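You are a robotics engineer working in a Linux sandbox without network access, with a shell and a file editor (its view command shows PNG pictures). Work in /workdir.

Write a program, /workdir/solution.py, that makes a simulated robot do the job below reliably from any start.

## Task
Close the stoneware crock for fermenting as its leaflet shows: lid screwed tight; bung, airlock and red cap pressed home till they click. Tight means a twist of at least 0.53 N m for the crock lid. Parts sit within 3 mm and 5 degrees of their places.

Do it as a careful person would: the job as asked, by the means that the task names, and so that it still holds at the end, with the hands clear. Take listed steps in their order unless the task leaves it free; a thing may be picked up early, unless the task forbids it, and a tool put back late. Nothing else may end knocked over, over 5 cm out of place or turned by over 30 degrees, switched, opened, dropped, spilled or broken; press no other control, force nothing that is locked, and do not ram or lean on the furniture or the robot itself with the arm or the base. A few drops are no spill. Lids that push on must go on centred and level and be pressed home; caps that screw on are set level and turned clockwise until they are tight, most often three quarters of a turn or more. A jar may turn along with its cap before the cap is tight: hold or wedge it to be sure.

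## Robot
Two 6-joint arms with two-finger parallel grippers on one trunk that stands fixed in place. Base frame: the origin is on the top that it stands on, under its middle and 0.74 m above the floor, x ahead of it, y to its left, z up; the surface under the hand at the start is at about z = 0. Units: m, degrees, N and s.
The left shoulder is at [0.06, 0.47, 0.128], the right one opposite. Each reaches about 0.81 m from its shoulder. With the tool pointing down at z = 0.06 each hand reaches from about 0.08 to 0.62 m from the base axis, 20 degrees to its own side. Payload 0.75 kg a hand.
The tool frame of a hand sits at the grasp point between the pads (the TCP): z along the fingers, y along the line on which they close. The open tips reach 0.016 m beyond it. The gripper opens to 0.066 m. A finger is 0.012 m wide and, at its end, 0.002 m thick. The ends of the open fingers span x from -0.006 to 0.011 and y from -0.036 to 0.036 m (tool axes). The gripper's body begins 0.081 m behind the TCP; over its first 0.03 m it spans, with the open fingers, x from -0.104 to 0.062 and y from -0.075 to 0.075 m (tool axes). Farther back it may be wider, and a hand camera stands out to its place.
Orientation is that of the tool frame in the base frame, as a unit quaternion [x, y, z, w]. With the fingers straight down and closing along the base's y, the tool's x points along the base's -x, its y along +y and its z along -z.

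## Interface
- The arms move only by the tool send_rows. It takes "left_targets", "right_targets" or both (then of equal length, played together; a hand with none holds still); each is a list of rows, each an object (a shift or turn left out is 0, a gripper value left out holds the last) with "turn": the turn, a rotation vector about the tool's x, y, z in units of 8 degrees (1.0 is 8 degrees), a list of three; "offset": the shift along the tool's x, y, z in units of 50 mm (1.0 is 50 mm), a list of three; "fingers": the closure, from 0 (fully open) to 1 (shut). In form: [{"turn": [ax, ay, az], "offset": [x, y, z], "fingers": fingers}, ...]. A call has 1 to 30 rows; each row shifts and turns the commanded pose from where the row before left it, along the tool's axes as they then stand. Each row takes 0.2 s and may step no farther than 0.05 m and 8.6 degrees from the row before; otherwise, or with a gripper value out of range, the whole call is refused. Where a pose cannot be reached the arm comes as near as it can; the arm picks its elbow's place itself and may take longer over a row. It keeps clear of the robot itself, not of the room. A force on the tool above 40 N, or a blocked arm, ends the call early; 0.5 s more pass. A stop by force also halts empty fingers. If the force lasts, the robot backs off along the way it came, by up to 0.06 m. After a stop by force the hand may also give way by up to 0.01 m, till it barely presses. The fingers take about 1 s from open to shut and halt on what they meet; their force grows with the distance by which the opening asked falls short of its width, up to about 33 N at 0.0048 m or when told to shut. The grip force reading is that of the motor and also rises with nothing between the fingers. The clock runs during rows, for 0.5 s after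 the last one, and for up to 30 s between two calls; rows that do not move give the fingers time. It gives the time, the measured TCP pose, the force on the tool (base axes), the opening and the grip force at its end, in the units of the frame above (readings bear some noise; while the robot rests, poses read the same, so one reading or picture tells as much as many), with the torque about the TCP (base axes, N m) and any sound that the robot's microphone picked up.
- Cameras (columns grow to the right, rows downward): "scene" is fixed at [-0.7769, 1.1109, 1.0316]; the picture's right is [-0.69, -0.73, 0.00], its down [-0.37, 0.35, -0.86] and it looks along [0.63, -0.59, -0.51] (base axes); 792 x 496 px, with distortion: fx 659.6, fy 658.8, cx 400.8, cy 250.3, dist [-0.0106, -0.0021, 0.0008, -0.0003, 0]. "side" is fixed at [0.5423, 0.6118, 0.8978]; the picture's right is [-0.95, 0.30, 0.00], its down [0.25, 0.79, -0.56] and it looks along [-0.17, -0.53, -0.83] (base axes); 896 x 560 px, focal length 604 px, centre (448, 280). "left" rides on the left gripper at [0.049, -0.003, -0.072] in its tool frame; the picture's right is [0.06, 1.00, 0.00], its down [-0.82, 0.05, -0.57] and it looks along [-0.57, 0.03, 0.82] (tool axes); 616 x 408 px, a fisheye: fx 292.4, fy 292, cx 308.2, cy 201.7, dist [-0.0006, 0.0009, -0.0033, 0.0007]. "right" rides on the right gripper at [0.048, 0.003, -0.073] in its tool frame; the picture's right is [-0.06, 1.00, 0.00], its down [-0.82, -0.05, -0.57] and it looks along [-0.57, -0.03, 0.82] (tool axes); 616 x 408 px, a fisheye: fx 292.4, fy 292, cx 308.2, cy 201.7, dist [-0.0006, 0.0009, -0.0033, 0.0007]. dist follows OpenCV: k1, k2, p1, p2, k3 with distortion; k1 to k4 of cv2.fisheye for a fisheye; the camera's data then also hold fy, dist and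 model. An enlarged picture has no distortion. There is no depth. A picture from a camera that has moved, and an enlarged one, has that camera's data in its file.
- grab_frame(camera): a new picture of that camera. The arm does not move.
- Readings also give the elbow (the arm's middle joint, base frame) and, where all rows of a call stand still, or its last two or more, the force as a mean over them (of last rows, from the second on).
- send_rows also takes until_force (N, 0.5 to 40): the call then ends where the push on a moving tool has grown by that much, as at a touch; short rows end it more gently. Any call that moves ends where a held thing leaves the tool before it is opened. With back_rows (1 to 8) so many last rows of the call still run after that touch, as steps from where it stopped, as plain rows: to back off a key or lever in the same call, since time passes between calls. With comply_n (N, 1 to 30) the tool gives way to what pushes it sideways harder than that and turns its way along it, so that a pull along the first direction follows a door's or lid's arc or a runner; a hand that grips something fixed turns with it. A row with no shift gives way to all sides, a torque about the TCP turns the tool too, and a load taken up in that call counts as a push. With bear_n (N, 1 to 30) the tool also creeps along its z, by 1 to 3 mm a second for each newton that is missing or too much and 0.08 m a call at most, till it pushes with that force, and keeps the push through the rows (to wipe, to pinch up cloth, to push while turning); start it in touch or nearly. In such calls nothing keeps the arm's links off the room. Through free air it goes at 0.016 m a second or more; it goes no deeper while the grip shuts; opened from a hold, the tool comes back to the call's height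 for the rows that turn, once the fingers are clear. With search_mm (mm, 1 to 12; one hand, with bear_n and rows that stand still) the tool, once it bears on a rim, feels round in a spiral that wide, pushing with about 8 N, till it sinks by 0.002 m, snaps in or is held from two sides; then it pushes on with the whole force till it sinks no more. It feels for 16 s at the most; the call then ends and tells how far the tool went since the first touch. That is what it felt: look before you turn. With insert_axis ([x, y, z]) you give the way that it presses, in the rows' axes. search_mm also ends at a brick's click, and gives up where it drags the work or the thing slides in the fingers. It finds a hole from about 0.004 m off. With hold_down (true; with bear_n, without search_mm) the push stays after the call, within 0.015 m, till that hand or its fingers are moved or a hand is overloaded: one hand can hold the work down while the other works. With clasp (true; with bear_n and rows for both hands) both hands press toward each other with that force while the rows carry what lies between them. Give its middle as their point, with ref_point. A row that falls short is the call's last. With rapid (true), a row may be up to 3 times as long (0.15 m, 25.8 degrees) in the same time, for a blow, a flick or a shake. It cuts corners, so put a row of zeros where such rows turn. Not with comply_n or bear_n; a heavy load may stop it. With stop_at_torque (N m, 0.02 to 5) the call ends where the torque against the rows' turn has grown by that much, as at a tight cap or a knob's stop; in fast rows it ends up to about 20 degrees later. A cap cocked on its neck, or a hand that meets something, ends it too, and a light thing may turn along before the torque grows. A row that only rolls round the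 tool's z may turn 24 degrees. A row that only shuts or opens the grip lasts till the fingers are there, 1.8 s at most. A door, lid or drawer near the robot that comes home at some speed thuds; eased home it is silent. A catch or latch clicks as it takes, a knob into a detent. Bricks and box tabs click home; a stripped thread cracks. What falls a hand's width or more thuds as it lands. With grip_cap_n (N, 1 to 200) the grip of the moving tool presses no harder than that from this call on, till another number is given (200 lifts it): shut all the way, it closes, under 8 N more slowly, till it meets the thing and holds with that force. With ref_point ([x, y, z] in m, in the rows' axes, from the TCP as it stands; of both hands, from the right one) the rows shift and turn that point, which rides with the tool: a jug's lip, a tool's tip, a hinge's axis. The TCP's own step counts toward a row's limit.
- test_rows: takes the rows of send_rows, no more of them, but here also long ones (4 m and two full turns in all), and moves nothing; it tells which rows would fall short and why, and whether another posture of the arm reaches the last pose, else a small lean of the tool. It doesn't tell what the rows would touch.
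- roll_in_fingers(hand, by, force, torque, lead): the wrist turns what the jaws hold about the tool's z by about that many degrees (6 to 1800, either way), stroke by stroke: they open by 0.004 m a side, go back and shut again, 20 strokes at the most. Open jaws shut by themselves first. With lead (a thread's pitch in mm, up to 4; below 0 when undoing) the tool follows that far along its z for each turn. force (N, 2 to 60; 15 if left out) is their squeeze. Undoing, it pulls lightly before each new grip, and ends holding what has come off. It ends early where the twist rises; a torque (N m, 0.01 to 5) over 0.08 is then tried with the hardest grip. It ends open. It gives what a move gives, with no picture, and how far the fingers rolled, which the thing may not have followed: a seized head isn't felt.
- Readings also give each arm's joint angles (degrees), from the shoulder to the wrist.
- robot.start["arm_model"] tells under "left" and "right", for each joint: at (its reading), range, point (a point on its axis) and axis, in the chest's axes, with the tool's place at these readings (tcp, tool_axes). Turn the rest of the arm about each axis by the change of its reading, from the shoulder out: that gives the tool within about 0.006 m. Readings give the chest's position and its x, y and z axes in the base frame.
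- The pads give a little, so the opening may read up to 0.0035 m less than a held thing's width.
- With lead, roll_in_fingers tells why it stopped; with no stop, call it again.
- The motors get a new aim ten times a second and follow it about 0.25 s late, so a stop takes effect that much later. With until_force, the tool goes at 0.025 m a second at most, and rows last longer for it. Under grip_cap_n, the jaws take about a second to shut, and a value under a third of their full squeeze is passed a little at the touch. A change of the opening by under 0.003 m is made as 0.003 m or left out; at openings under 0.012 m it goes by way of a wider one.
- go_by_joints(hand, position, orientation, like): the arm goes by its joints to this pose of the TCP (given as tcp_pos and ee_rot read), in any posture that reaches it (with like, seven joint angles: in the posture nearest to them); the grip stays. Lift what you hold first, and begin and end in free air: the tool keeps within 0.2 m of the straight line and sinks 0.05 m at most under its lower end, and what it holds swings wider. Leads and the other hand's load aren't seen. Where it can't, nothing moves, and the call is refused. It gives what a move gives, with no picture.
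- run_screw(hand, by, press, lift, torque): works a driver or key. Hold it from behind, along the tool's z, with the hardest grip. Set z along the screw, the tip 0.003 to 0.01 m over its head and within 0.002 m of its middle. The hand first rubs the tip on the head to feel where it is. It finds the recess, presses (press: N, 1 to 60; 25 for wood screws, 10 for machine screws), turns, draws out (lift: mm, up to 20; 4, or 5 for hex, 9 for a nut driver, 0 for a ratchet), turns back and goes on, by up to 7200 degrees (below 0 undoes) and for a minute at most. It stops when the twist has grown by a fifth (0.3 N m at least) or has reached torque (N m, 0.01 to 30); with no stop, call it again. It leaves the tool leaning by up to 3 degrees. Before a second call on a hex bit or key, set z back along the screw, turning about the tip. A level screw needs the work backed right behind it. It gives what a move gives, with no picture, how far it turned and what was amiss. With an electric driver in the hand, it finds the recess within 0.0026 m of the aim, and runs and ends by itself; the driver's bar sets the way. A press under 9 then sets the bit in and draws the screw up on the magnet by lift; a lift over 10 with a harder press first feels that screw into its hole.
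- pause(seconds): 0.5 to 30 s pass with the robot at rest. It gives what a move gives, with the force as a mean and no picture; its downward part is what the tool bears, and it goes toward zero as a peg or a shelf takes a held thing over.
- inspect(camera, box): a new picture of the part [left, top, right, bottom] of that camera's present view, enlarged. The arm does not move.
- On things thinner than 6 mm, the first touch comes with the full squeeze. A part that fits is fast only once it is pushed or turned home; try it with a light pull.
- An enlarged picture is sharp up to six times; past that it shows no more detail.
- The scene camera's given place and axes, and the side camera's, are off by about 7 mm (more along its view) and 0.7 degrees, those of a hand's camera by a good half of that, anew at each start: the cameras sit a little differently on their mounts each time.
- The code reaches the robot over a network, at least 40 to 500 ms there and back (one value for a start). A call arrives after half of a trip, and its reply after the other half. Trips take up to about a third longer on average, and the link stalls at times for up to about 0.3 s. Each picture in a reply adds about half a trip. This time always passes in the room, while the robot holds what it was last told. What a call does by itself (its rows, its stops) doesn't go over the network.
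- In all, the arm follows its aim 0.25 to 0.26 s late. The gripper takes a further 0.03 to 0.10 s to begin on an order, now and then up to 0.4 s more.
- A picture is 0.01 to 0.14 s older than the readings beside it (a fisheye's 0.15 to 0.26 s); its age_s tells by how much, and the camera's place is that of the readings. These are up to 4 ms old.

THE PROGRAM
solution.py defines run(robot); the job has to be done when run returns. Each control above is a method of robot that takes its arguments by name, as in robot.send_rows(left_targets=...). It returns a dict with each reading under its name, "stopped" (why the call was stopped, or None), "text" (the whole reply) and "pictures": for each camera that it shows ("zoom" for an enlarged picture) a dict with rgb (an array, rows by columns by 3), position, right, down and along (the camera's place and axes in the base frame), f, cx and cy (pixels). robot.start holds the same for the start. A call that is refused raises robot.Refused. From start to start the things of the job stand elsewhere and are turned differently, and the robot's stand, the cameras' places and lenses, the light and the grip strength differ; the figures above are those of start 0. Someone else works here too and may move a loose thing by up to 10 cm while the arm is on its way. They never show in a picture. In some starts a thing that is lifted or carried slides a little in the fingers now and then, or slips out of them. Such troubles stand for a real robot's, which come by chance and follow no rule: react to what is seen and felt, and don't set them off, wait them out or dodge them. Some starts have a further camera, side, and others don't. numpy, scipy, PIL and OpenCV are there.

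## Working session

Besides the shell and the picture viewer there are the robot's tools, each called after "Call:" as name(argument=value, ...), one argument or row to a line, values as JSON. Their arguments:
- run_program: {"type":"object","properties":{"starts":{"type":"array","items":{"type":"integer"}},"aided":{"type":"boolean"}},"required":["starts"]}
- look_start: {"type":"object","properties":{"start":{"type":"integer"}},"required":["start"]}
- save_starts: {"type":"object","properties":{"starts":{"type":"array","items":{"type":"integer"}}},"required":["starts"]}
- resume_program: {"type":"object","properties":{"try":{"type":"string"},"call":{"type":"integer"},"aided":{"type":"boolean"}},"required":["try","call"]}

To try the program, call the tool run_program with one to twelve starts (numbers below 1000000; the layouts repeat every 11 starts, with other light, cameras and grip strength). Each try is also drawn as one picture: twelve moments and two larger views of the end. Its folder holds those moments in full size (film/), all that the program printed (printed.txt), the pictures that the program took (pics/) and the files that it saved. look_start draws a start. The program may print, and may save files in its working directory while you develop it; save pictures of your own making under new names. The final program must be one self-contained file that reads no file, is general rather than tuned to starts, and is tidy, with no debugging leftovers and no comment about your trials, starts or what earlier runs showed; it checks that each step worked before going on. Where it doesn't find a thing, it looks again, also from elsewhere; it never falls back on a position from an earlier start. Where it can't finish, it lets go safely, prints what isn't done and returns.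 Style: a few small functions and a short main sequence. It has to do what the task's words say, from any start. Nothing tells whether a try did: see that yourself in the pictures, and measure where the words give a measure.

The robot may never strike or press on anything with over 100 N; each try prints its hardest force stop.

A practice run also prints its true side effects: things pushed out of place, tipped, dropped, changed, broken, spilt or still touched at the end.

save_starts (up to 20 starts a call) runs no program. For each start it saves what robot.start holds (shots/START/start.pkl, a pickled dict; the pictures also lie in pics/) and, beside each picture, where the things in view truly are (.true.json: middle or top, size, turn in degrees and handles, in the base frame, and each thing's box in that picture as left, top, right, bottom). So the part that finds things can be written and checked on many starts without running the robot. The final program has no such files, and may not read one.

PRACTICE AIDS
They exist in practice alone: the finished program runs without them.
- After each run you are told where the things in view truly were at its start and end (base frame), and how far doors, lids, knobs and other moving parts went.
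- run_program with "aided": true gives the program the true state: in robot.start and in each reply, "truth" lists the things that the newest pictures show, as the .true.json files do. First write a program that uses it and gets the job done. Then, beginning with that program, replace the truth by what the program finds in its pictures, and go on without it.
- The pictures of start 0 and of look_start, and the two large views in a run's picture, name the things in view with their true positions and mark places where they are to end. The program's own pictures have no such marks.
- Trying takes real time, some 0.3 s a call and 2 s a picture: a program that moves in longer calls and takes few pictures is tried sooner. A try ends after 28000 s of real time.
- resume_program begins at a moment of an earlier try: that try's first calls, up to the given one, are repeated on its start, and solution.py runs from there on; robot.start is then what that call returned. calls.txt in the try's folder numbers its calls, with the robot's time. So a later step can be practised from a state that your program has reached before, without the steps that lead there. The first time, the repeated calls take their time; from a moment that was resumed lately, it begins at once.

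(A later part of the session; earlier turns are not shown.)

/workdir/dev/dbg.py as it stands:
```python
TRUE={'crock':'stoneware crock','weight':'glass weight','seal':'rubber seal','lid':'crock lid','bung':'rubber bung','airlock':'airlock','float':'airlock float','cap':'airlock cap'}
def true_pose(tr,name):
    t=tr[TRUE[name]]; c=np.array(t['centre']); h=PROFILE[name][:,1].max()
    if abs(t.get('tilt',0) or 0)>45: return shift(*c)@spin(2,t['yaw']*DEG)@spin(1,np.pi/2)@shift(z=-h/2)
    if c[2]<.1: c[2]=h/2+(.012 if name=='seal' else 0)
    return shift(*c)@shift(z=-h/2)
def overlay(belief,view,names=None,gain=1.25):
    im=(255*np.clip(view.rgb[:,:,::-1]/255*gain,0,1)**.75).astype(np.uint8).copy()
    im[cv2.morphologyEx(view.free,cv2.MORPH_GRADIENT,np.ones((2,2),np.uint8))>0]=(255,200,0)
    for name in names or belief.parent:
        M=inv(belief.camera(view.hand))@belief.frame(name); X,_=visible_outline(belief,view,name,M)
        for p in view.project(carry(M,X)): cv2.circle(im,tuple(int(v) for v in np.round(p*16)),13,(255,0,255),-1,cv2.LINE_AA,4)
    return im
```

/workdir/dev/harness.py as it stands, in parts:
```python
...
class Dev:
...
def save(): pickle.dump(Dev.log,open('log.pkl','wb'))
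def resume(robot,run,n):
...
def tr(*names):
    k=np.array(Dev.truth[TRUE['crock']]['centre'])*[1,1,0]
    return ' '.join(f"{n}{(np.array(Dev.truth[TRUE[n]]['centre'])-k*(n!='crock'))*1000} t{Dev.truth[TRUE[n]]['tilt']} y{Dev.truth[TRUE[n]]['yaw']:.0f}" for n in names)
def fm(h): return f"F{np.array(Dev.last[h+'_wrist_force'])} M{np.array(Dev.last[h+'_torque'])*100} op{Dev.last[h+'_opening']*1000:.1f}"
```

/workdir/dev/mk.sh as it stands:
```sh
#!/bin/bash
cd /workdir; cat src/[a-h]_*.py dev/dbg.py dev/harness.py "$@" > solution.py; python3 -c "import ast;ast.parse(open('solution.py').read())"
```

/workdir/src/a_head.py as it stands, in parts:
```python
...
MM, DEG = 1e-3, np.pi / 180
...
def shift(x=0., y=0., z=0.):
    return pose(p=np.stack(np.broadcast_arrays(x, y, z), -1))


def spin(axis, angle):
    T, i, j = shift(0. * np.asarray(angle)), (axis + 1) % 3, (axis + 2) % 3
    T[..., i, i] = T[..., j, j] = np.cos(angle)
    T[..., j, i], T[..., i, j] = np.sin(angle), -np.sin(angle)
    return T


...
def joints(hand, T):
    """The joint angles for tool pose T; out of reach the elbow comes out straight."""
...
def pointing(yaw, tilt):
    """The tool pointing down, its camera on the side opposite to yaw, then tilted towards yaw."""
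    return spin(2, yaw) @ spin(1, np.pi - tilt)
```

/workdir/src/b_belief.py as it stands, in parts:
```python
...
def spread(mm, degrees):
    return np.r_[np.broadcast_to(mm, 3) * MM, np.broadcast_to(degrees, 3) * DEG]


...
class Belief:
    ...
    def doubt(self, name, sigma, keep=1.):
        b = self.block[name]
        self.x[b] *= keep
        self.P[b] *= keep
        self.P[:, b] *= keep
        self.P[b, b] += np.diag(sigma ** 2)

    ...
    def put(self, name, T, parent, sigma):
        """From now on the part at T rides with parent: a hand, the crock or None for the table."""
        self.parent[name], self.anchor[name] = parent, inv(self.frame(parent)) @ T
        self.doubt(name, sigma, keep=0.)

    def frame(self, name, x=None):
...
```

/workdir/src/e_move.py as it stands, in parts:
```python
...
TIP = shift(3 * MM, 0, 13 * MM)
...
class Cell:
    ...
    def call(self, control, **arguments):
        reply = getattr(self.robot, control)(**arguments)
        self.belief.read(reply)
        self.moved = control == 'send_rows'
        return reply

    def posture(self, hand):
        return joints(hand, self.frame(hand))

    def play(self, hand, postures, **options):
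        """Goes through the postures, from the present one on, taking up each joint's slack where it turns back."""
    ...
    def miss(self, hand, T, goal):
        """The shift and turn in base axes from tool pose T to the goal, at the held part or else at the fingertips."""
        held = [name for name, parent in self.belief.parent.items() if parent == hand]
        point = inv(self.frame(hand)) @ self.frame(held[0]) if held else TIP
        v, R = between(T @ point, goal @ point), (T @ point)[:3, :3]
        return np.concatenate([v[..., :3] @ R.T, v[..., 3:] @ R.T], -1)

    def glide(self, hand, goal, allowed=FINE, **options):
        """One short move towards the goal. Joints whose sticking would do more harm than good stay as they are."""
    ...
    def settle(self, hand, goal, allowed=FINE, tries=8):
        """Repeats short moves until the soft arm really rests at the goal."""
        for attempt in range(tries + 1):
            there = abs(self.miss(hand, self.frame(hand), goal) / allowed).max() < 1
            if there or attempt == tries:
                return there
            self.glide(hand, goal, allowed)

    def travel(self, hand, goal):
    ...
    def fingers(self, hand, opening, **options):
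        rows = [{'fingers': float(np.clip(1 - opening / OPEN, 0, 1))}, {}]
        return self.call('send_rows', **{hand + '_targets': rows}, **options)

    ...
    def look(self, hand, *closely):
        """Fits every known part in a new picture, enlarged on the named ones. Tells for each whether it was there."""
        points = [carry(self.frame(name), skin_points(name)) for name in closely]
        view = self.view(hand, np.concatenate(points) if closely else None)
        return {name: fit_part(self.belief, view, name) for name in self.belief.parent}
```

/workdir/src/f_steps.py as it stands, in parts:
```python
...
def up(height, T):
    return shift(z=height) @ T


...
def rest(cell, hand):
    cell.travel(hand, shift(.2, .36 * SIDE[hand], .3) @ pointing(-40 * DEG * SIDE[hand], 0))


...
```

View /workdir/pics/m.png

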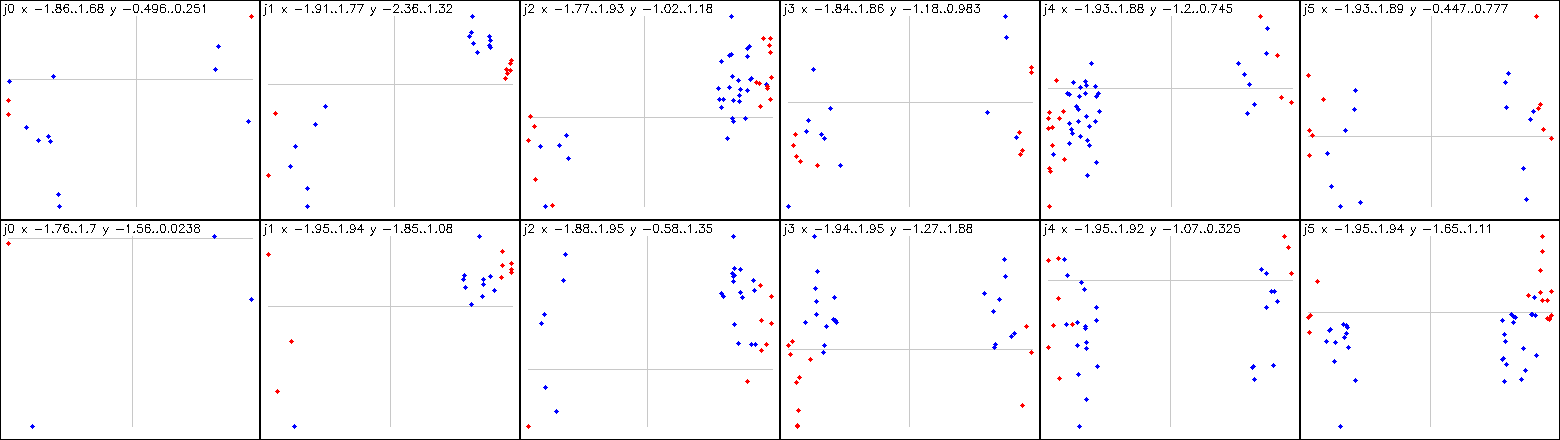

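```bash
cd /workdir; cat > dev/e8.py <<'E'
def run(robot):
    cell=resume(robot,'008_start1',159); B=cell.belief; h='right'
    try:
        cell.fingers(h,.06); B.put('lid',cell.frame('crock')@shift(z=.153),'crock',spread(1,(1,1,0)))
        cell.glide(h,up(.06,cell.frame(h))); rest(cell,h); cell.look('left','lid'); print(tr('lid','crock'))
        h='left'; mid=-64*DEG
        at=lambda a,dz=0: shift(*cell.frame('lid')[:3,3])@spin(2,mid+a*DEG)@shift(z=.026+dz)@pointing(0,0)@inv(TIP)
        cell.travel(h,at(90,.05)); cell.settle(h,at(90,.03)); cell.look(h,'lid')
        def rows(deg,n): return [{'turn':[0,0,deg/n/8]}]*n
        for stroke in range(3):
            cell.glide(h,at(90,.008)); print(cell.settle(h,at(90,0),spread(1,(.7,.7,2))),tr('lid','crock'),cell.miss(h,cell.frame(h),at(90))/spread(1,1))
            cell.fingers(h,0); print('shut',tr('lid','crock'),fm(h))
            n=0
            for deg in ([50]*3 if stroke<2 else [8]*16):
                r=cell.call('send_rows',left_targets=rows(deg,max(2,deg//8)),ref_point=[.003,0,.013]); n+=deg
                print(Dev.n,n,f'{cell.posture(h)[5]/DEG:.1f}',tr('lid','crock'),fm(h))
            if stroke==2: break
            cell.fingers(h,.06); r=cell.call('send_rows',left_targets=rows(-n,12),ref_point=[.003,0,.013])
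            B.doubt('lid',spread((.3,.3,2),(.5,.5,0))); cell.look(h,'lid')
        print('press')
        r=cell.call('send_rows',left_targets=[{}]*15,bear_n=20); print(Dev.n,tr('lid','crock'),fm(h),(cell.frame(h)@TIP)[2,3]); print(r['text'][-300:])
        for deg in [8]*6:
            r=cell.call('send_rows',left_targets=rows(deg,3),ref_point=[.003,0,.013],bear_n=20); n+=deg
            print(Dev.n,n,f'{cell.posture(h)[5]/DEG:.1f}',tr('lid','crock'),fm(h),(cell.frame(h)@TIP)[2,3])
    finally: save()
E
dev/mk.sh dev/e8.py
```

```text
(no output)
```

Call:
resume_program(
  try="008_start1",
  call=159,
  aided=true,
)

```text
start 1: the program ran to its end; ended at 341 s after 77 calls; force stops 2, the hardest at 49 N; side effects: fc lid is still touched; picture: runs/012_start1/film.png
truly, at the start (base frame, m): stoneware crock middle [0.272, 0.029, 0.081], turned 16.0 degrees; glass weight middle [0.244, 0.189, 0.017], turned -93.0 degrees; rubber seal middle [0.382, 0.207, 0.015], turned -103.0 degrees; airlock float middle [0.131, 0.2, 0.015], turned -128.0 degrees; crock lid middle [0.557, -0.197, 0.022], turned -55.0 degrees; rubber bung middle [0.391, -0.359, 0.013], turned 110.0 degrees; airlock middle [0.122, -0.214, 0.017], turned -32.0 degrees; airlock cap middle [0.23, -0.314, 0.006], turned -22.0 degrees; airlock holder middle [0.25, -0.18, 0.013], turned -90.0 degrees; seal rest middle [0.382, 0.207, 0.006], turned -103.0 degrees; fermenting crock leaflet middle [0.579, 0.286, 0.133], turned -92.0 degrees; light switch rocker middle [0.684, 0.15, 0.453], turned to 7.0 degrees (shut -7.0, open 7.0)
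truly, at the end (base frame, m): stoneware crock middle [0.272, 0.029, 0.081], turned 16.0 degrees; glass weight middle [0.272, 0.029, 0.139], turned -124.0 degrees; rubber seal middle [0.272, 0.03, 0.161], turned -117.0 degrees; airlock float middle [0.131, 0.2, 0.015], turned -128.0 degrees; crock lid middle [0.272, 0.029, 0.173], turned -50.0 degrees; rubber bung middle [0.391, -0.359, 0.013], turned 110.0 degrees; airlock middle [0.122, -0.214, 0.017], turned -32.0 degrees; airlock cap middle [0.23, -0.314, 0.006], turned -22.0 degrees; airlock holder middle [0.25, -0.18, 0.013], turned -90.0 degrees; seal rest middle [0.383, 0.208, 0.006], turned -103.0 degrees; lemon quarter middle [0.171, -0.625, 0.019], turned -38.0 degrees; lemon quarter middle [0.074, -0.62, 0.019], turned -55.0 degrees; fermenting crock leaflet middle [0.579, 0.286, 0.133], turned -92.0 degrees; lemon board middle [0.12, -0.655, 0.005], turned -90.0 degrees; lemon quarter middle [0.163, -0.7, 0.019], turned -63.0 degrees
truly, parts that move: light switch rocker turns from -7 (shut) to 7 (open) degrees: 7 at the start, 7 to 7 on the way, 7 at the end
] t0 y80 crock[272.  29.  81.] t0 y16 F[-5.  11.1 25.8] M[ 10. -13.  12.] op1.9
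219 48 -42.6 lid[  0.   0. 175.] t0 y72 crock[272.  29.  81.] t0 y16 F[-4.9  9.9 25.6] M[ -9. -29.  16.] op2.1
220 56 -34.5 lid[  0.   0. 174.] t0 y64 crock[272.  29.  81.] t0 y16 F[-3.9  8.  28.4] M[ 14. -15.  16.] op2.1
221 64 -26.7 lid[  0.   0. 174.] t0 y56 crock[272.  29.  81.] t0 y16 F[-4.7 10.3 26.7] M[  5. -18.  16.] op2.1
222 72 -18.5 lid[  0.   0. 174.] t0 y50 crock[272.  29.  81.] t0 y16 F[-5.7 10.6 25.1] M[  3. -21.  12.] op0.0
223 80 -10.9 lid[  0.   0. 174.] t0 y42 crock[272.  29.  81.] t0 y16 F[-6.1 11.1 26.7] M[ 10. -10.  12.] op0.0
224 88 -2.8 lid[  0.   0. 174.] t0 y34 crock[272.  29.  81.] t0 y16 F[-1.4  3.5 30.8] M[27. -4. 12.] op0.0
225 96 5.2 lid[  0.   0. 174.] t0 y26 crock[272.  29.  81.] t0 y16 F[-1.   2.8 30.9] M[30. -4. 15.] op0.0
226 104 12.9 lid[  0.   0. 174.] t0 y19 crock[272.  29.  81.] t0 y16 F[-1.9  4.1 33.1] M[ 21. -14.  14.] op0.0
227 112 21.2 lid[  0.   0. 174.] t0 y10 crock[272.  29.  81.] t0 y16 F[-4.   7.7 30.2] M[  6. -44.  17.] op0.0
228 120 29.0 lid[  0.   0. 174.] t0 y3 crock[272.  29.  81.] t0 y16 F[ 2.1 -3.  38.4] M[ 20. -32.  18.] op0.0
229 128 36.3 lid[  0.   0. 174.] t0 y-4 crock[272.  29.  81.] t0 y16 F[ -5.9  10.4 -11.1] M[-26. -13.  13.] op0.0
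press
230 lid[  0.   0. 173.] t0 y-5 crock[272.  29.  81.] t0 y16 F[ 3.8 -4.2 25.1] M[34. 10. -2.] op0.0 0.18198126512816593
nt angles: [34.5, -33.4, 0.0, 106.3, 2.7, 107.9, -4.1]
right_elbow: [-0.0349, -0.535, 0.4111]
left joints allow a turn about the tool's z of: [130.0, -210.0]
chest position: [-0.0, 0.0, 0.128]
chest axes: [[1.0, 0.0, 0.0002], [0.0, 1.0, 0.0], [-0.0002, 0.0, 1.0]]
stops so far: 2, the hardest at 49 N
231 136 44.3 lid[  0.   0. 173.] t0 y-12 crock[272.  29.  81.] t0 y16 F[ 2.  -1.5 22.6] M[10. -4. 13.] op0.0 0.18173922989857896
232 144 52.1 lid[  0.   0. 173.] t0 y-20 crock[272.  29.  81.] t0 y16 F[ 3.  -3.2 27. ] M[ 1. -1. 14.] op0.0 0.1816689275428803
233 152 60.2 lid[  0.   0. 173.] t0 y-28 crock[272.  29.  81.] t0 y16 F[ 1.4 -1.4 25.2] M[-19.  -1.  15.] op0.0 0.1817775474519507
234 160 68.0 lid[  0.   0. 173.] t0 y-35 crock[272.  29.  81.] t0 y16 F[ 0.7  3.  21.3] M[-26. -10.  13.] op0.0 0.18164865670586355
235 168 76.3 lid[  0.   0. 173.] t0 y-43 crock[272.  29.  81.] t0 y16 F[ 3.7 -4.  29.1] M[14. 12. 13.] op0.0 0.1815221835078907
236 176 84.0 lid[  0.   0. 173.] t0 y-50 crock[272.  29.  81.] t0 y16 F[ 0.8  1.2 22. ] M[-23.  -3.  15.] op0.0 0.18116381234580028
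```

```bash
cd /workdir; head -24 runs/012_start1/printed.txt | cut -c1-170; cd runs/012_start1; ls *.jpg; python3 ../../dev/mont.py 4 400 400 o*.jpg
```

```text
  [164] look left ('lid',)  crock:0.50/31 lid:0.92/430 bung:0.89/36
lid[  0.   0. 175.] t0 y-17 crock[272.  29.  81.] t0 y16
  [169] look left ('lid',)  crock:0.96/25 lid:0.85/271
  [173] stopped: stopped in row 3 (left hand): the force on the tool passed its limit at 46 N (the readings are from after the stop); the commanded pose is now the measur
  [177] stopped: stopped in row 2 (left hand): the force on the tool passed its limit at 49 N (the readings are from after the stop); the commanded pose is now the measur
False lid[  0.   0. 175.] t0 y-17 crock[272.  29.  81.] t0 y16 [  0.3  -0.5 -19.9   2.    1.2   0. ]
shut lid[  0.   0. 175.] t0 y-17 crock[272.  29.  81.] t0 y16 F[-2.8  5.9 -0.9] M[-17. -11.   1.] op0.0
180 50 -40.7 lid[  0.   0. 175.] t0 y-17 crock[272.  29.  81.] t0 y16 F[-4.6 10.5 -4.6] M[-18.  -4.   4.] op0.0
181 100 8.8 lid[  0.   0. 175.] t0 y-17 crock[272.  29.  81.] t0 y16 F[-1.5  3.9 -1.3] M[-1.  6.  6.] op0.0
182 150 58.0 lid[  0.   0. 175.] t0 y-30 crock[272.  29.  81.] t0 y16 F[ 3.6 -6.9 10.9] M[11. 10.  4.] op0.0
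  [186] look left ('lid',)  lid:0.81/193
False lid[  0.   0. 175.] t0 y120 crock[272.  29.  81.] t0 y16 [ 0.3  0.1 -5.3  0.5  0.4 -0.1]
shut lid[  0.   0. 175.] t0 y120 crock[272.  29.  81.] t0 y16 F[-0.2  1.1 32.9] M[-13. -30.   6.] op0.6
197 50 -41.2 lid[  0.   0. 175.] t0 y71 crock[272.  29.  81.] t0 y16 F[-3.5  7.8 23.3] M[-38. -18.  16.] op0.8
198 100 8.5 lid[  0.   0. 174.] t0 y21 crock[272.  29.  81.] t0 y16 F[ 0.2  1.1 26.3] M[-18. -21.  12.] op0.8
199 150 57.8 lid[  0.   0. 173.] t0 y-28 crock[272.  29.  81.] t0 y16 F[ 3.4 -8.2 39.3] M[-25. -10.  13.] op0.8
  [203] look left ('lid',)  lid:0.81/198
False lid[  0.   0. 175.] t0 y120 crock[272.  29.  81.] t0 y16 [ 0.  -0.7 -6.   0.4  0.1 -0. ]
shut lid[  0.   0. 175.] t0 y119 crock[272.  29.  81.] t0 y16 F[-3.8  8.6 30.6] M[-18. -23.  13.] op1.9
214 8 -83.3 lid[  0.   0. 175.] t0 y113 crock[272.  29.  81.] t0 y16 F[-6.  12.  25.9] M[-16. -27.  44.] op1.9
215 16 -74.2 lid[  0.   0. 175.] t0 y104 crock[272.  29.  81.] t0 y16 F[-2.9  4.7 27.6] M[39. -4. 16.] op1.9
216 24 -66.6 lid[  0.   0. 175.] t0 y96 crock[272.  29.  81.] t0 y16 F[ 0.8 -0.4 35.5] M[29. -2. 12.] op1.9
217 32 -58.5 lid[  0.   0. 175.] t0 y88 crock[272.  29.  81.] t0 y16 F[ 0.3 -0.1 33.8] M[36. -3. 12.] op1.9
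218 40 -50.4 lid[  0.   0. 175.] t0 y80 crock[272.  29.  81.] t0 y16 F[-5.  11.1 25.8] M[ 10. -13.  12.] op1.9
o164.jpg
o169.jpg
o186.jpg
o203.jpg
```

View /workdir/pics/m.png

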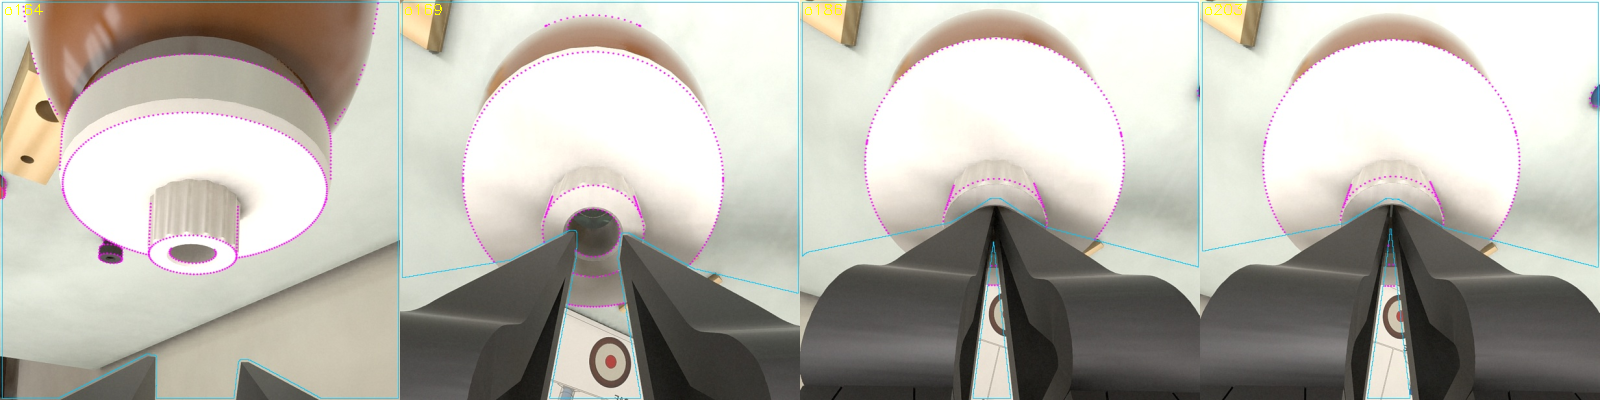

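```bash
cd /workdir; sed -i "s/cell.travel(h,at(90,.05));/cell.fingers(h,.06); cell.travel(h,at(90,.05));/; s/\[50\]\*3 if stroke<2 else \[8\]\*16/[80]*2 if stroke<2 else [6]*18/" dev/e8.py; dev/mk.sh dev/e8.py
```

```text
(no output)
```

Call:
resume_program(
  try="008_start1",
  call=159,
  aided=true,
)

```text
start 1: the program ran to its end; ended at 317 s after 72 calls; force stops 0; side effects: fc lid is still touched; picture: runs/013_start1/film.png
truly, at the start (base frame, m): stoneware crock middle [0.272, 0.029, 0.081], turned 16.0 degrees; glass weight middle [0.244, 0.189, 0.017], turned -93.0 degrees; rubber seal middle [0.382, 0.207, 0.015], turned -103.0 degrees; airlock float middle [0.131, 0.2, 0.015], turned -128.0 degrees; crock lid middle [0.557, -0.197, 0.022], turned -55.0 degrees; rubber bung middle [0.391, -0.359, 0.013], turned 110.0 degrees; airlock middle [0.122, -0.214, 0.017], turned -32.0 degrees; airlock cap middle [0.23, -0.314, 0.006], turned -22.0 degrees; airlock holder middle [0.25, -0.18, 0.013], turned -90.0 degrees; seal rest middle [0.382, 0.207, 0.006], turned -103.0 degrees; fermenting crock leaflet middle [0.579, 0.286, 0.133], turned -92.0 degrees; light switch rocker middle [0.684, 0.15, 0.453], turned to 7.0 degrees (shut -7.0, open 7.0)
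truly, at the end (base frame, m): stoneware crock middle [0.274, 0.036, 0.081], turned -25.0 degrees; glass weight middle [0.274, 0.036, 0.139], turned -164.0 degrees; airlock float middle [0.131, 0.2, 0.015], turned -128.0 degrees; crock lid middle [0.274, 0.036, 0.17], turned -78.0 degrees; rubber bung middle [0.391, -0.359, 0.013], turned 110.0 degrees; airlock middle [0.122, -0.214, 0.017], turned -32.0 degrees; airlock cap middle [0.23, -0.314, 0.006], turned -22.0 degrees; airlock holder middle [0.25, -0.18, 0.013], turned -90.0 degrees; seal rest middle [0.383, 0.208, 0.006], turned -103.0 degrees; lemon quarter middle [0.171, -0.625, 0.019], turned -38.0 degrees; lemon quarter middle [0.074, -0.62, 0.019], turned -55.0 degrees; fermenting crock leaflet middle [0.579, 0.286, 0.133], turned -92.0 degrees; lemon board middle [0.12, -0.655, 0.005], turned -90.0 degrees; lemon quarter middle [0.163, -0.7, 0.019], turned -63.0 degrees
truly, parts that move: light switch rocker turns from -7 (shut) to 7 (open) degrees: 7 at the start, 7 to 7 on the way, 7 at the end
 t0 y-8 F[ -5.1   7.5 -11.9] M[-57.  18.  15.] op39.9
214 48 -43.3 lid[  0.   0. 171.] t0 y-21 crock[273.  35.  81.] t0 y-8 F[ -5.7   9.1 -12.8] M[-69.   2.  18.] op39.9
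215 54 -36.9 lid[  0.   0. 170.] t0 y-28 crock[273.  35.  81.] t0 y-8 F[-2.9  3.7 -9.3] M[-55.   4.  15.] op39.9
216 60 -31.0 lid[  0.   0. 170.] t0 y-34 crock[273.  35.  81.] t0 y-8 F[-2.1  1.7 -7.8] M[-18.  -6.  17.] op39.9
217 66 -24.8 lid[  0.   0. 170.] t0 y-40 crock[273.  35.  81.] t0 y-8 F[ 5.4 -7.1  0.1] M[25. 16.  7.] op39.9
218 72 -19.3 lid[  0.   0. 170.] t0 y-45 crock[273.  35.  81.] t0 y-8 F[-1.6  2.3 -6.7] M[-37.  34.  14.] op39.9
219 78 -13.1 lid[  0.   0. 170.] t0 y-51 crock[273.  35.  81.] t0 y-8 F[-1.2  1.7 -4.9] M[-5. 17. 10.] op39.9
220 84 -7.2 lid[  0.   0. 170.] t0 y-57 crock[273.  35.  81.] t0 y-8 F[-0.8  1.7 -5. ] M[-3. 14. 20.] op39.9
221 90 -3.6 lid[  0.   0. 170.] t0 y-60 crock[273.  35.  81.] t0 y-8 F[-1.7 -0.4  0. ] M[11. -2. 75.] op39.9
222 96 3.2 lid[  0.   0. 170.] t0 y-66 crock[274.  36.  81.] t0 y-14 F[-2.6  3.6 -6.3] M[-18.   6.  54.] op39.9
223 102 8.2 lid[  0.   0. 170.] t0 y-71 crock[274.  36.  81.] t0 y-19 F[-2.   3.2 -2.8] M[-10.   4.  78.] op39.9
224 108 14.2 lid[  0.   0. 170.] t0 y-77 crock[274.  36.  81.] t0 y-24 F[-1.   1.   0.9] M[-4. 15. 85.] op39.9
press
225 lid[  0.   0. 170.] t0 y-77 crock[274.  36.  81.] t0 y-24 F[ 2.6  0.5 26. ] M[30. 56. 42.] op40.1 0.17495822427217325
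598
right_grasp_force: 0.1
right_joint angles: [34.4, -33.5, 0.0, 105.9, 2.6, 108.3, -4.0]
right_elbow: [-0.0359, -0.5352, 0.4109]
left joints allow a turn about the tool's z of: [150.0, -190.0]
chest position: [-0.0, 0.0, 0.128]
chest axes: [[1.0, 0.0, 0.0002], [0.0, 1.0, 0.0], [-0.0002, 0.0, 1.0]]
226 116 23.1 lid[  0.   0. 170.] t0 y-77 crock[274.  36.  81.] t0 y-24 F[ 1.7 -1.1 19.2] M[19. 21. 63.] op41.2 0.17333564926725628
227 124 31.0 lid[  0.   0. 170.] t0 y-77 crock[274.  36.  81.] t0 y-24 F[ 4.1 -6.8 25.8] M[26. 60. 56.] op41.4 0.17114198479148063
228 132 39.2 lid[  0.   0. 170.] t0 y-77 crock[274.  36.  81.] t0 y-25 F[ 5.1 -8.3 25.3] M[33. 72. 52.] op40.5 0.17127033842445935
229 140 45.7 lid[  0.   0. 170.] t0 y-77 crock[274.  36.  81.] t0 y-25 F[ 3.4 -9.9 24.3] M[37. 80. 90.] op40.3 0.1715479213789303
230 148 55.6 lid[  0.   0. 170.] t0 y-78 crock[274.  36.  81.] t0 y-25 F[  5.2 -15.9  28.2] M[65. 79. 39.] op39.9 0.17167049657963918
231 156 63.6 lid[  0.   0. 170.] t0 y-78 crock[274.  36.  81.] t0 y-25 F[-1.8 -7.4 17.5] M[11. 47. 47.] op38.2 0.17173222112274342
```

```bash
cd /workdir; head -22 runs/013_start1/printed.txt | cut -c1-170
```

```text
  [164] look left ('lid',)  crock:0.54/31 lid:0.94/430 bung:0.89/34
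lid[  0.   0. 175.] t0 y-16 crock[272.  29.  81.] t0 y16
  [174] look left ('lid',)  crock:0.95/27 lid:0.88/320
True lid[  0.   0. 175.] t0 y-16 crock[272.  29.  81.] t0 y16 [ 0.1 -0.3 -0.2 -0.1 -0.3 -0.2]
shut lid[  0.   0. 175.] t0 y-16 crock[272.  29.  81.] t0 y16 F[ 3.6 -6.9  0.1] M[-1. -1. -1.] op40.9
181 80 -11.0 lid[  0.   0. 174.] t0 y-96 crock[269.  31.  81.] t0 y11 F[ -5.8   5.9 -11.1] M[-24. -10.  14.] op40.9
182 160 68.5 lid[  0.   0. 173.] t0 y-175 crock[274.  32.  81.] t0 y5 F[-0.5  3.9 -7.4] M[-23. -10.  13.] op40.9
  [186] look left ('lid',)  lid:0.60/305
True lid[  0.   0. 173.] t0 y-175 crock[274.  32.  81.] t0 y5 [-0.3 -0.3  0.9  0.2 -0.   0.1]
shut lid[  0.   0. 173.] t0 y-175 crock[274.  32.  81.] t0 y5 F[  6.1 -10.9  -0.7] M[-4.  1.  1.] op40.7
196 80 -10.6 lid[  0.   0. 172.] t0 y105 crock[271.  35.  81.] t0 y-1 F[-6.5  7.6 -9.6] M[ 15. -11.  10.] op40.7
197 160 69.0 lid[  0.   0. 171.] t0 y26 crock[274.  34.  81.] t0 y-7 F[ -0.9   5.  -10.3] M[-36. -16.  10.] op40.7
  [201] look left ('lid',)  lid:0.56/305
True lid[  0.   0. 171.] t0 y25 crock[274.  34.  81.] t0 y-7 [ 0.1 -0.7  0.1  0.2  0.2  0. ]
shut lid[  0.   0. 171.] t0 y25 crock[274.  35.  81.] t0 y-7 F[ 2.8 -7.3 -0.7] M[19. 10. -2.] op39.9
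207 6 -84.8 lid[  0.   0. 171.] t0 y20 crock[274.  35.  81.] t0 y-7 F[ 3.4 -8.1  0.1] M[14. -4.  6.] op39.9
208 12 -78.8 lid[  0.   0. 171.] t0 y14 crock[274.  35.  81.] t0 y-7 F[ 2.1 -4.6 -1.3] M[11. 10. 15.] op39.9
209 18 -72.9 lid[  0.   0. 171.] t0 y8 crock[274.  35.  81.] t0 y-7 F[-1.9 -0.4 -6.3] M[-20. -10.  14.] op39.9
210 24 -66.9 lid[  0.   0. 171.] t0 y2 crock[274.  35.  81.] t0 y-7 F[ 0.2 -2.2 -3.5] M[-4.  5. 13.] op39.9
211 30 -61.0 lid[  0.   0. 171.] t0 y-4 crock[273.  35.  81.] t0 y-8 F[-1.9  1.8 -6.5] M[-33. -27.  17.] op39.9
212 36 -55.1 lid[  0.   0. 171.] t0 y-10 crock[273.  35.  81.] t0 y-8 F[ -4.8   7.7 -12.5] M[-60.  10.  15.] op39.9
213 42 -49.0 lid[  0.   0. 171.] t0 y-16 crock[273.  35.  81.] t0 y-8 F[ -5.1   7.5 -11.9] M[-57.  18.  15.] op39.9
```

```bash
cd /workdir; cat > dev/e7.py <<'E'
def run(robot):
    cell=resume(robot,'010_start0',166); B=cell.belief; h='right'
    try:
        cell.fingers(h,.06); B.put('lid',cell.frame('crock')@shift(z=.153),'crock',spread(.5,(1,1,0)))
        cell.glide(h,up(.01,cell.frame(h))); cell.look('left','lid'); print(tr('lid','crock'))
        mid=55*DEG
        at=lambda a,dz=0: shift(*cell.frame('lid')[:3,3])@spin(2,mid+a*DEG)@shift(z=.026+dz)@pointing(0,15*DEG)@inv(TIP)
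        for stroke,mode in enumerate('ABCDBB'):
            cell.play(h,joints(h,np.array([cell.frame(h)]+[at(a,.008) for a in np.linspace(0 if stroke==0 else -45,45,18)])))
            cell.settle(h,at(45,.008),spread(2,1)); B.doubt('crock',spread((1,1,0),0)); B.doubt('lid',spread((0,0,1),0)); cell.look(h,'lid'); cell.look('left','lid')
            print(mode,cell.settle(h,at(45),spread(1,(.7,.7,2))),cell.miss(h,cell.frame(h),at(45))/spread(1,1),cell.frame('lid')[:3,3]*1000)
            cell.fingers(h,0); print('shut',tr('lid','crock'),fm(h))
            for a in (45,15,-15):
                T=cell.frame(h); down=-T[2,:3]; ref=(inv(T)@cell.frame('lid')@shift(z=.026))[:3,3]
                kw=dict(bear_n=12,insert_axis=list(down),stop_at_torque=.6)
                if mode in 'BD': kw['comply_n']=1
                if mode in 'AB': r=cell.call('send_rows',right_targets=[{'turn':list(down*5/8)}]*6,ref_point=list(ref),**kw)
                else:
                    c=shift(*cell.frame('lid')[:3,3]); r=cell.play(h,joints(h,c@spin(2,-np.linspace(0,30,7)*DEG)@inv(c)@T),**kw)
                print(Dev.n,a-30,tr('lid','crock'),fm(h),cell.miss(h,cell.frame(h),at(a-30))/spread(1,1))
                if r['stopped']: break
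            cell.fingers(h,.06)
            if r['stopped']: break
    finally: save()
E
dev/mk.sh dev/e7.py
```

```text
(no output)
```

Call:
resume_program(
  try="010_start0",
  call=166,
  aided=true,
)

```text
start 0: the program ran to its end; ended at 452 s after 128 calls; force stops 0; side effects: fc lid is still touched; picture: runs/014_start0/film.png
truly, at the start (base frame, m): stoneware crock middle [0.383, -0.006, 0.081], turned 117.0 degrees; glass weight middle [0.311, 0.204, 0.017], turned -52.0 degrees; rubber seal middle [0.443, 0.199, 0.015], turned -86.0 degrees; airlock float middle [0.135, 0.081, 0.015], turned -169.0 degrees; crock lid middle [0.497, -0.24, 0.022], turned -92.0 degrees; rubber bung middle [0.376, -0.419, 0.013], turned -7.0 degrees; airlock middle [0.168, -0.018, 0.017], turned 145.0 degrees; airlock cap middle [0.275, -0.345, 0.006], turned 10.0 degrees; airlock holder middle [0.3, -0.23, 0.013], turned -90.0 degrees; seal rest middle [0.443, 0.199, 0.006], turned -86.0 degrees; fermenting crock leaflet middle [0.633, 0.255, 0.133], turned -88.0 degrees
truly, at the end (base frame, m): stoneware crock middle [0.384, -0.005, 0.081], turned 117.0 degrees; glass weight middle [0.245, 0.16, 0.017], turned -51.0 degrees; airlock float middle [0.135, 0.081, 0.015], turned -169.0 degrees; crock lid middle [0.384, -0.005, 0.173], turned 160.0 degrees; rubber bung middle [0.376, -0.419, 0.013], turned -7.0 degrees; airlock middle [0.168, -0.018, 0.017], turned 145.0 degrees; airlock cap middle [0.275, -0.345, 0.006], turned 10.0 degrees; seal rest middle [0.446, 0.203, 0.006], turned -87.0 degrees; airlock holder middle [0.3, -0.23, 0.013], turned -90.0 degrees; fermenting crock leaflet middle [0.633, 0.255, 0.133], turned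 -88.0 degrees
truly, parts that move: light switch rocker turns from -7 (shut) to 7 (open) degrees: 7 at the start, 7 to 7 on the way, 7 at the end
] t0 y117 F[ 3.6  5.9 10.4] M[-6. 13. 12.] op40.8 [-0.5 -1.7  3.7 -0.5  0.1 -1.4]
226 -15 lid[  0.   0. 174.] t0 y-128 crock[384.  -5.  81.] t0 y117 F[ -9.9 -11.4   9.5] M[-12.  -1.  12.] op40.8 [-1.3 -2.2  4.3 -0.7  0.9 -1.7]
227 -45 lid[  0.   0. 173.] t0 y-157 crock[384.  -5.  81.] t0 y117 F[-12.7 -13.8  13.3] M[-38.  -5.  21.] op40.9 [-2.  -1.9  4.8 -0.5  1.9 -2.4]
  [234] look right ('lid',)  lid:0.89/325 float:1.00/21
  [235] look left ('lid',)  crock:0.59/41 lid:0.86/414 bung:0.92/25
D False [-1.6 -0.4 -0.4  1.2 -0.3 -1.8] [383.7  -5.2 151.7]
shut lid[  0.   0. 175.] t0 y-78 crock[384.  -5.  81.] t0 y117 F[-12.7 -14.5  -4.3] M[ 32. -64. -12.] op39.9
245 15 lid[  0.   0. 174.] t0 y-107 crock[384.  -5.  81.] t0 y117 F[ 3.4  6.3 13.3] M[-51.  18.  15.] op39.9 [-0.1 -1.4  4.  -0.6  0.1 -2.3]
246 -15 lid[  0.   0. 174.] t0 y-137 crock[384.  -5.  81.] t0 y117 F[ -7.6 -10.2  10.5] M[-18.   6.  14.] op39.9 [-0.8 -1.6  4.2 -0.3  0.2 -2.7]
247 -45 lid[  0.   0. 173.] t0 y-167 crock[384.  -5.  81.] t0 y117 F[ -8.8 -11.2  13.5] M[-40.   8.  17.] op39.9 [-1.3 -1.7  4.6 -0.2  1.2 -3. ]
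  [258] look right ('lid',)  lid:0.86/296
  [259] look left ('lid',)  crock:0.59/41 lid:0.87/414 bung:0.92/26
B False [-1.  -0.7  3.1  1.2 -0.5 -1.5] [383.8  -5.2 151.5]
shut lid[  0.   0. 174.] t0 y-96 crock[384.  -5.  81.] t0 y117 F[-11.1 -12.3  -0.3] M[ 20. -72. -11.] op41.0
269 15 lid[  0.   0. 174.] t0 y-125 crock[384.  -5.  81.] t0 y117 F[ 0.7  2.1 16.4] M[-41.   6.  17.] op41.0 [-0.2 -1.2  3.9  0.5 -0.6 -2.4]
270 -15 lid[  0.   0. 173.] t0 y-155 crock[384.  -5.  81.] t0 y117 F[ -9.1 -11.7   5.4] M[ 0.  2. 12.] op41.0 [-0.5 -1.5  4.2 -0.1 -0.2 -1.9]
271 -45 lid[  0.   0. 173.] t0 y176 crock[384.  -5.  81.] t0 y117 F[-8.6 -8.7 13.3] M[-59.   6.  14.] op41.0 [-1.1 -1.5  4.7 -0.4  0.8 -2.8]
  [280] look right ('lid',)  lid:0.87/295
  [281] look left ('lid',)  crock:0.60/41 lid:0.88/414 bung:0.95/26
B False [-1.3 -0.7 -2.2  0.8 -0.5 -1.2] [383.9  -5.2 151.2]
shut lid[  0.   0. 174.] t0 y-114 crock[384.  -5.  81.] t0 y117 F[-2.  -1.3  0.5] M[ 35. -45. -12.] op40.4
291 15 lid[  0.   0. 174.] t0 y-141 crock[384.  -5.  81.] t0 y117 F[-1.8  0.  12.3] M[-12.   4.  16.] op40.1 [-0.5 -1.7  1.  -0.6 -0.6 -1.7]
292 -15 lid[  0.   0. 173.] t0 y-171 crock[384.  -5.  81.] t0 y117 F[ 1.1  5.3 17. ] M[-40.  24.   4.] op40.1 [-1.1 -2.   1.2 -1.3  0.3 -1.6]
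293 -45 lid[  0.   0. 173.] t0 y160 crock[384.  -5.  81.] t0 y117 F[-7.8 -7.9 12.3] M[-19.  -4.  14.] op40.1 [-1.8 -1.6  1.8 -2.2  2.3 -1.8]
```

```bash
cd /workdir; head -16 runs/014_start0/printed.txt | cut -c1-170
```

```text
  [170] look left ('lid',)  crock:0.59/38 lid:0.82/327 bung:0.95/28
lid[  0.   0. 175.] t0 y-32 crock[384.  -5.  81.] t0 y117
  [174] look right ('lid',)  lid:0.89/294 float:1.00/21
  [175] look left ('lid',)  crock:0.61/38 lid:0.88/412 bung:0.95/25
A False [-0.9 -2.   3.3  1.  -0.5 -1.8] [383.8  -5.7 152.3]
shut lid[  0.   0. 175.] t0 y-32 crock[384.  -5.  81.] t0 y117 F[-1.8 -2.5  1.8] M[ -1. -30.   4.] op41.0
185 15 lid[  0.   0. 175.] t0 y-62 crock[384.  -5.  81.] t0 y117 F[ 0.4 -0.6 15.3] M[-39.  21.  16.] op41.0 [-0.6 -2.3  3.6 -0.1 -0.5 -2. ]
186 -15 lid[  0.   0. 174.] t0 y-91 crock[384.  -5.  81.] t0 y117 F[-4.4 -3.5  9.1] M[-32. -29.  10.] op41.0 [-1.  -2.3  4.  -0.6 -0.  -2.8]
187 -45 lid[  0.   0. 174.] t0 y-120 crock[384.  -5.  81.] t0 y117 F[ -9.9 -10.4  14.1] M[-85.  -9.  16.] op41.3 [-1.8 -2.1  4.1 -1.5  1.5 -3.3]
  [194] look right ('lid',)  lid:0.89/295
  [195] look left ('lid',)  crock:0.54/40 lid:0.89/416 bung:0.91/25
B False [-1.  -1.6  1.1  1.1 -0.3 -1. ] [383.6  -5.3 152.3]
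shut lid[  0.   0. 175.] t0 y-45 crock[384.  -5.  81.] t0 y117 F[ -8.8 -11.    0.1] M[ 21. -10.  -1.] op40.1
205 15 lid[  0.   0. 174.] t0 y-76 crock[384.  -5.  81.] t0 y117 F[ 3.1  4.6 18. ] M[-34.  24.  14.] op40.1 [-0.8 -2.9  2.6  0.1 -0.6 -1.2]
206 -15 lid[  0.   0. 174.] t0 y-106 crock[384.  -5.  81.] t0 y117 F[ 2.3  6.4 15.6] M[-33.  31.   8.] op40.1 [-1.7 -2.8  3.  -0.4 -0.3 -1.1]
207 -45 lid[  0.   0. 174.] t0 y-136 crock[384.  -5.  81.] t0 y117 F[-8.9 -9.  13.6] M[-43.  13.  13.] op40.1 [-3.1 -2.1  3.8 -1.7  1.  -1.9]
```

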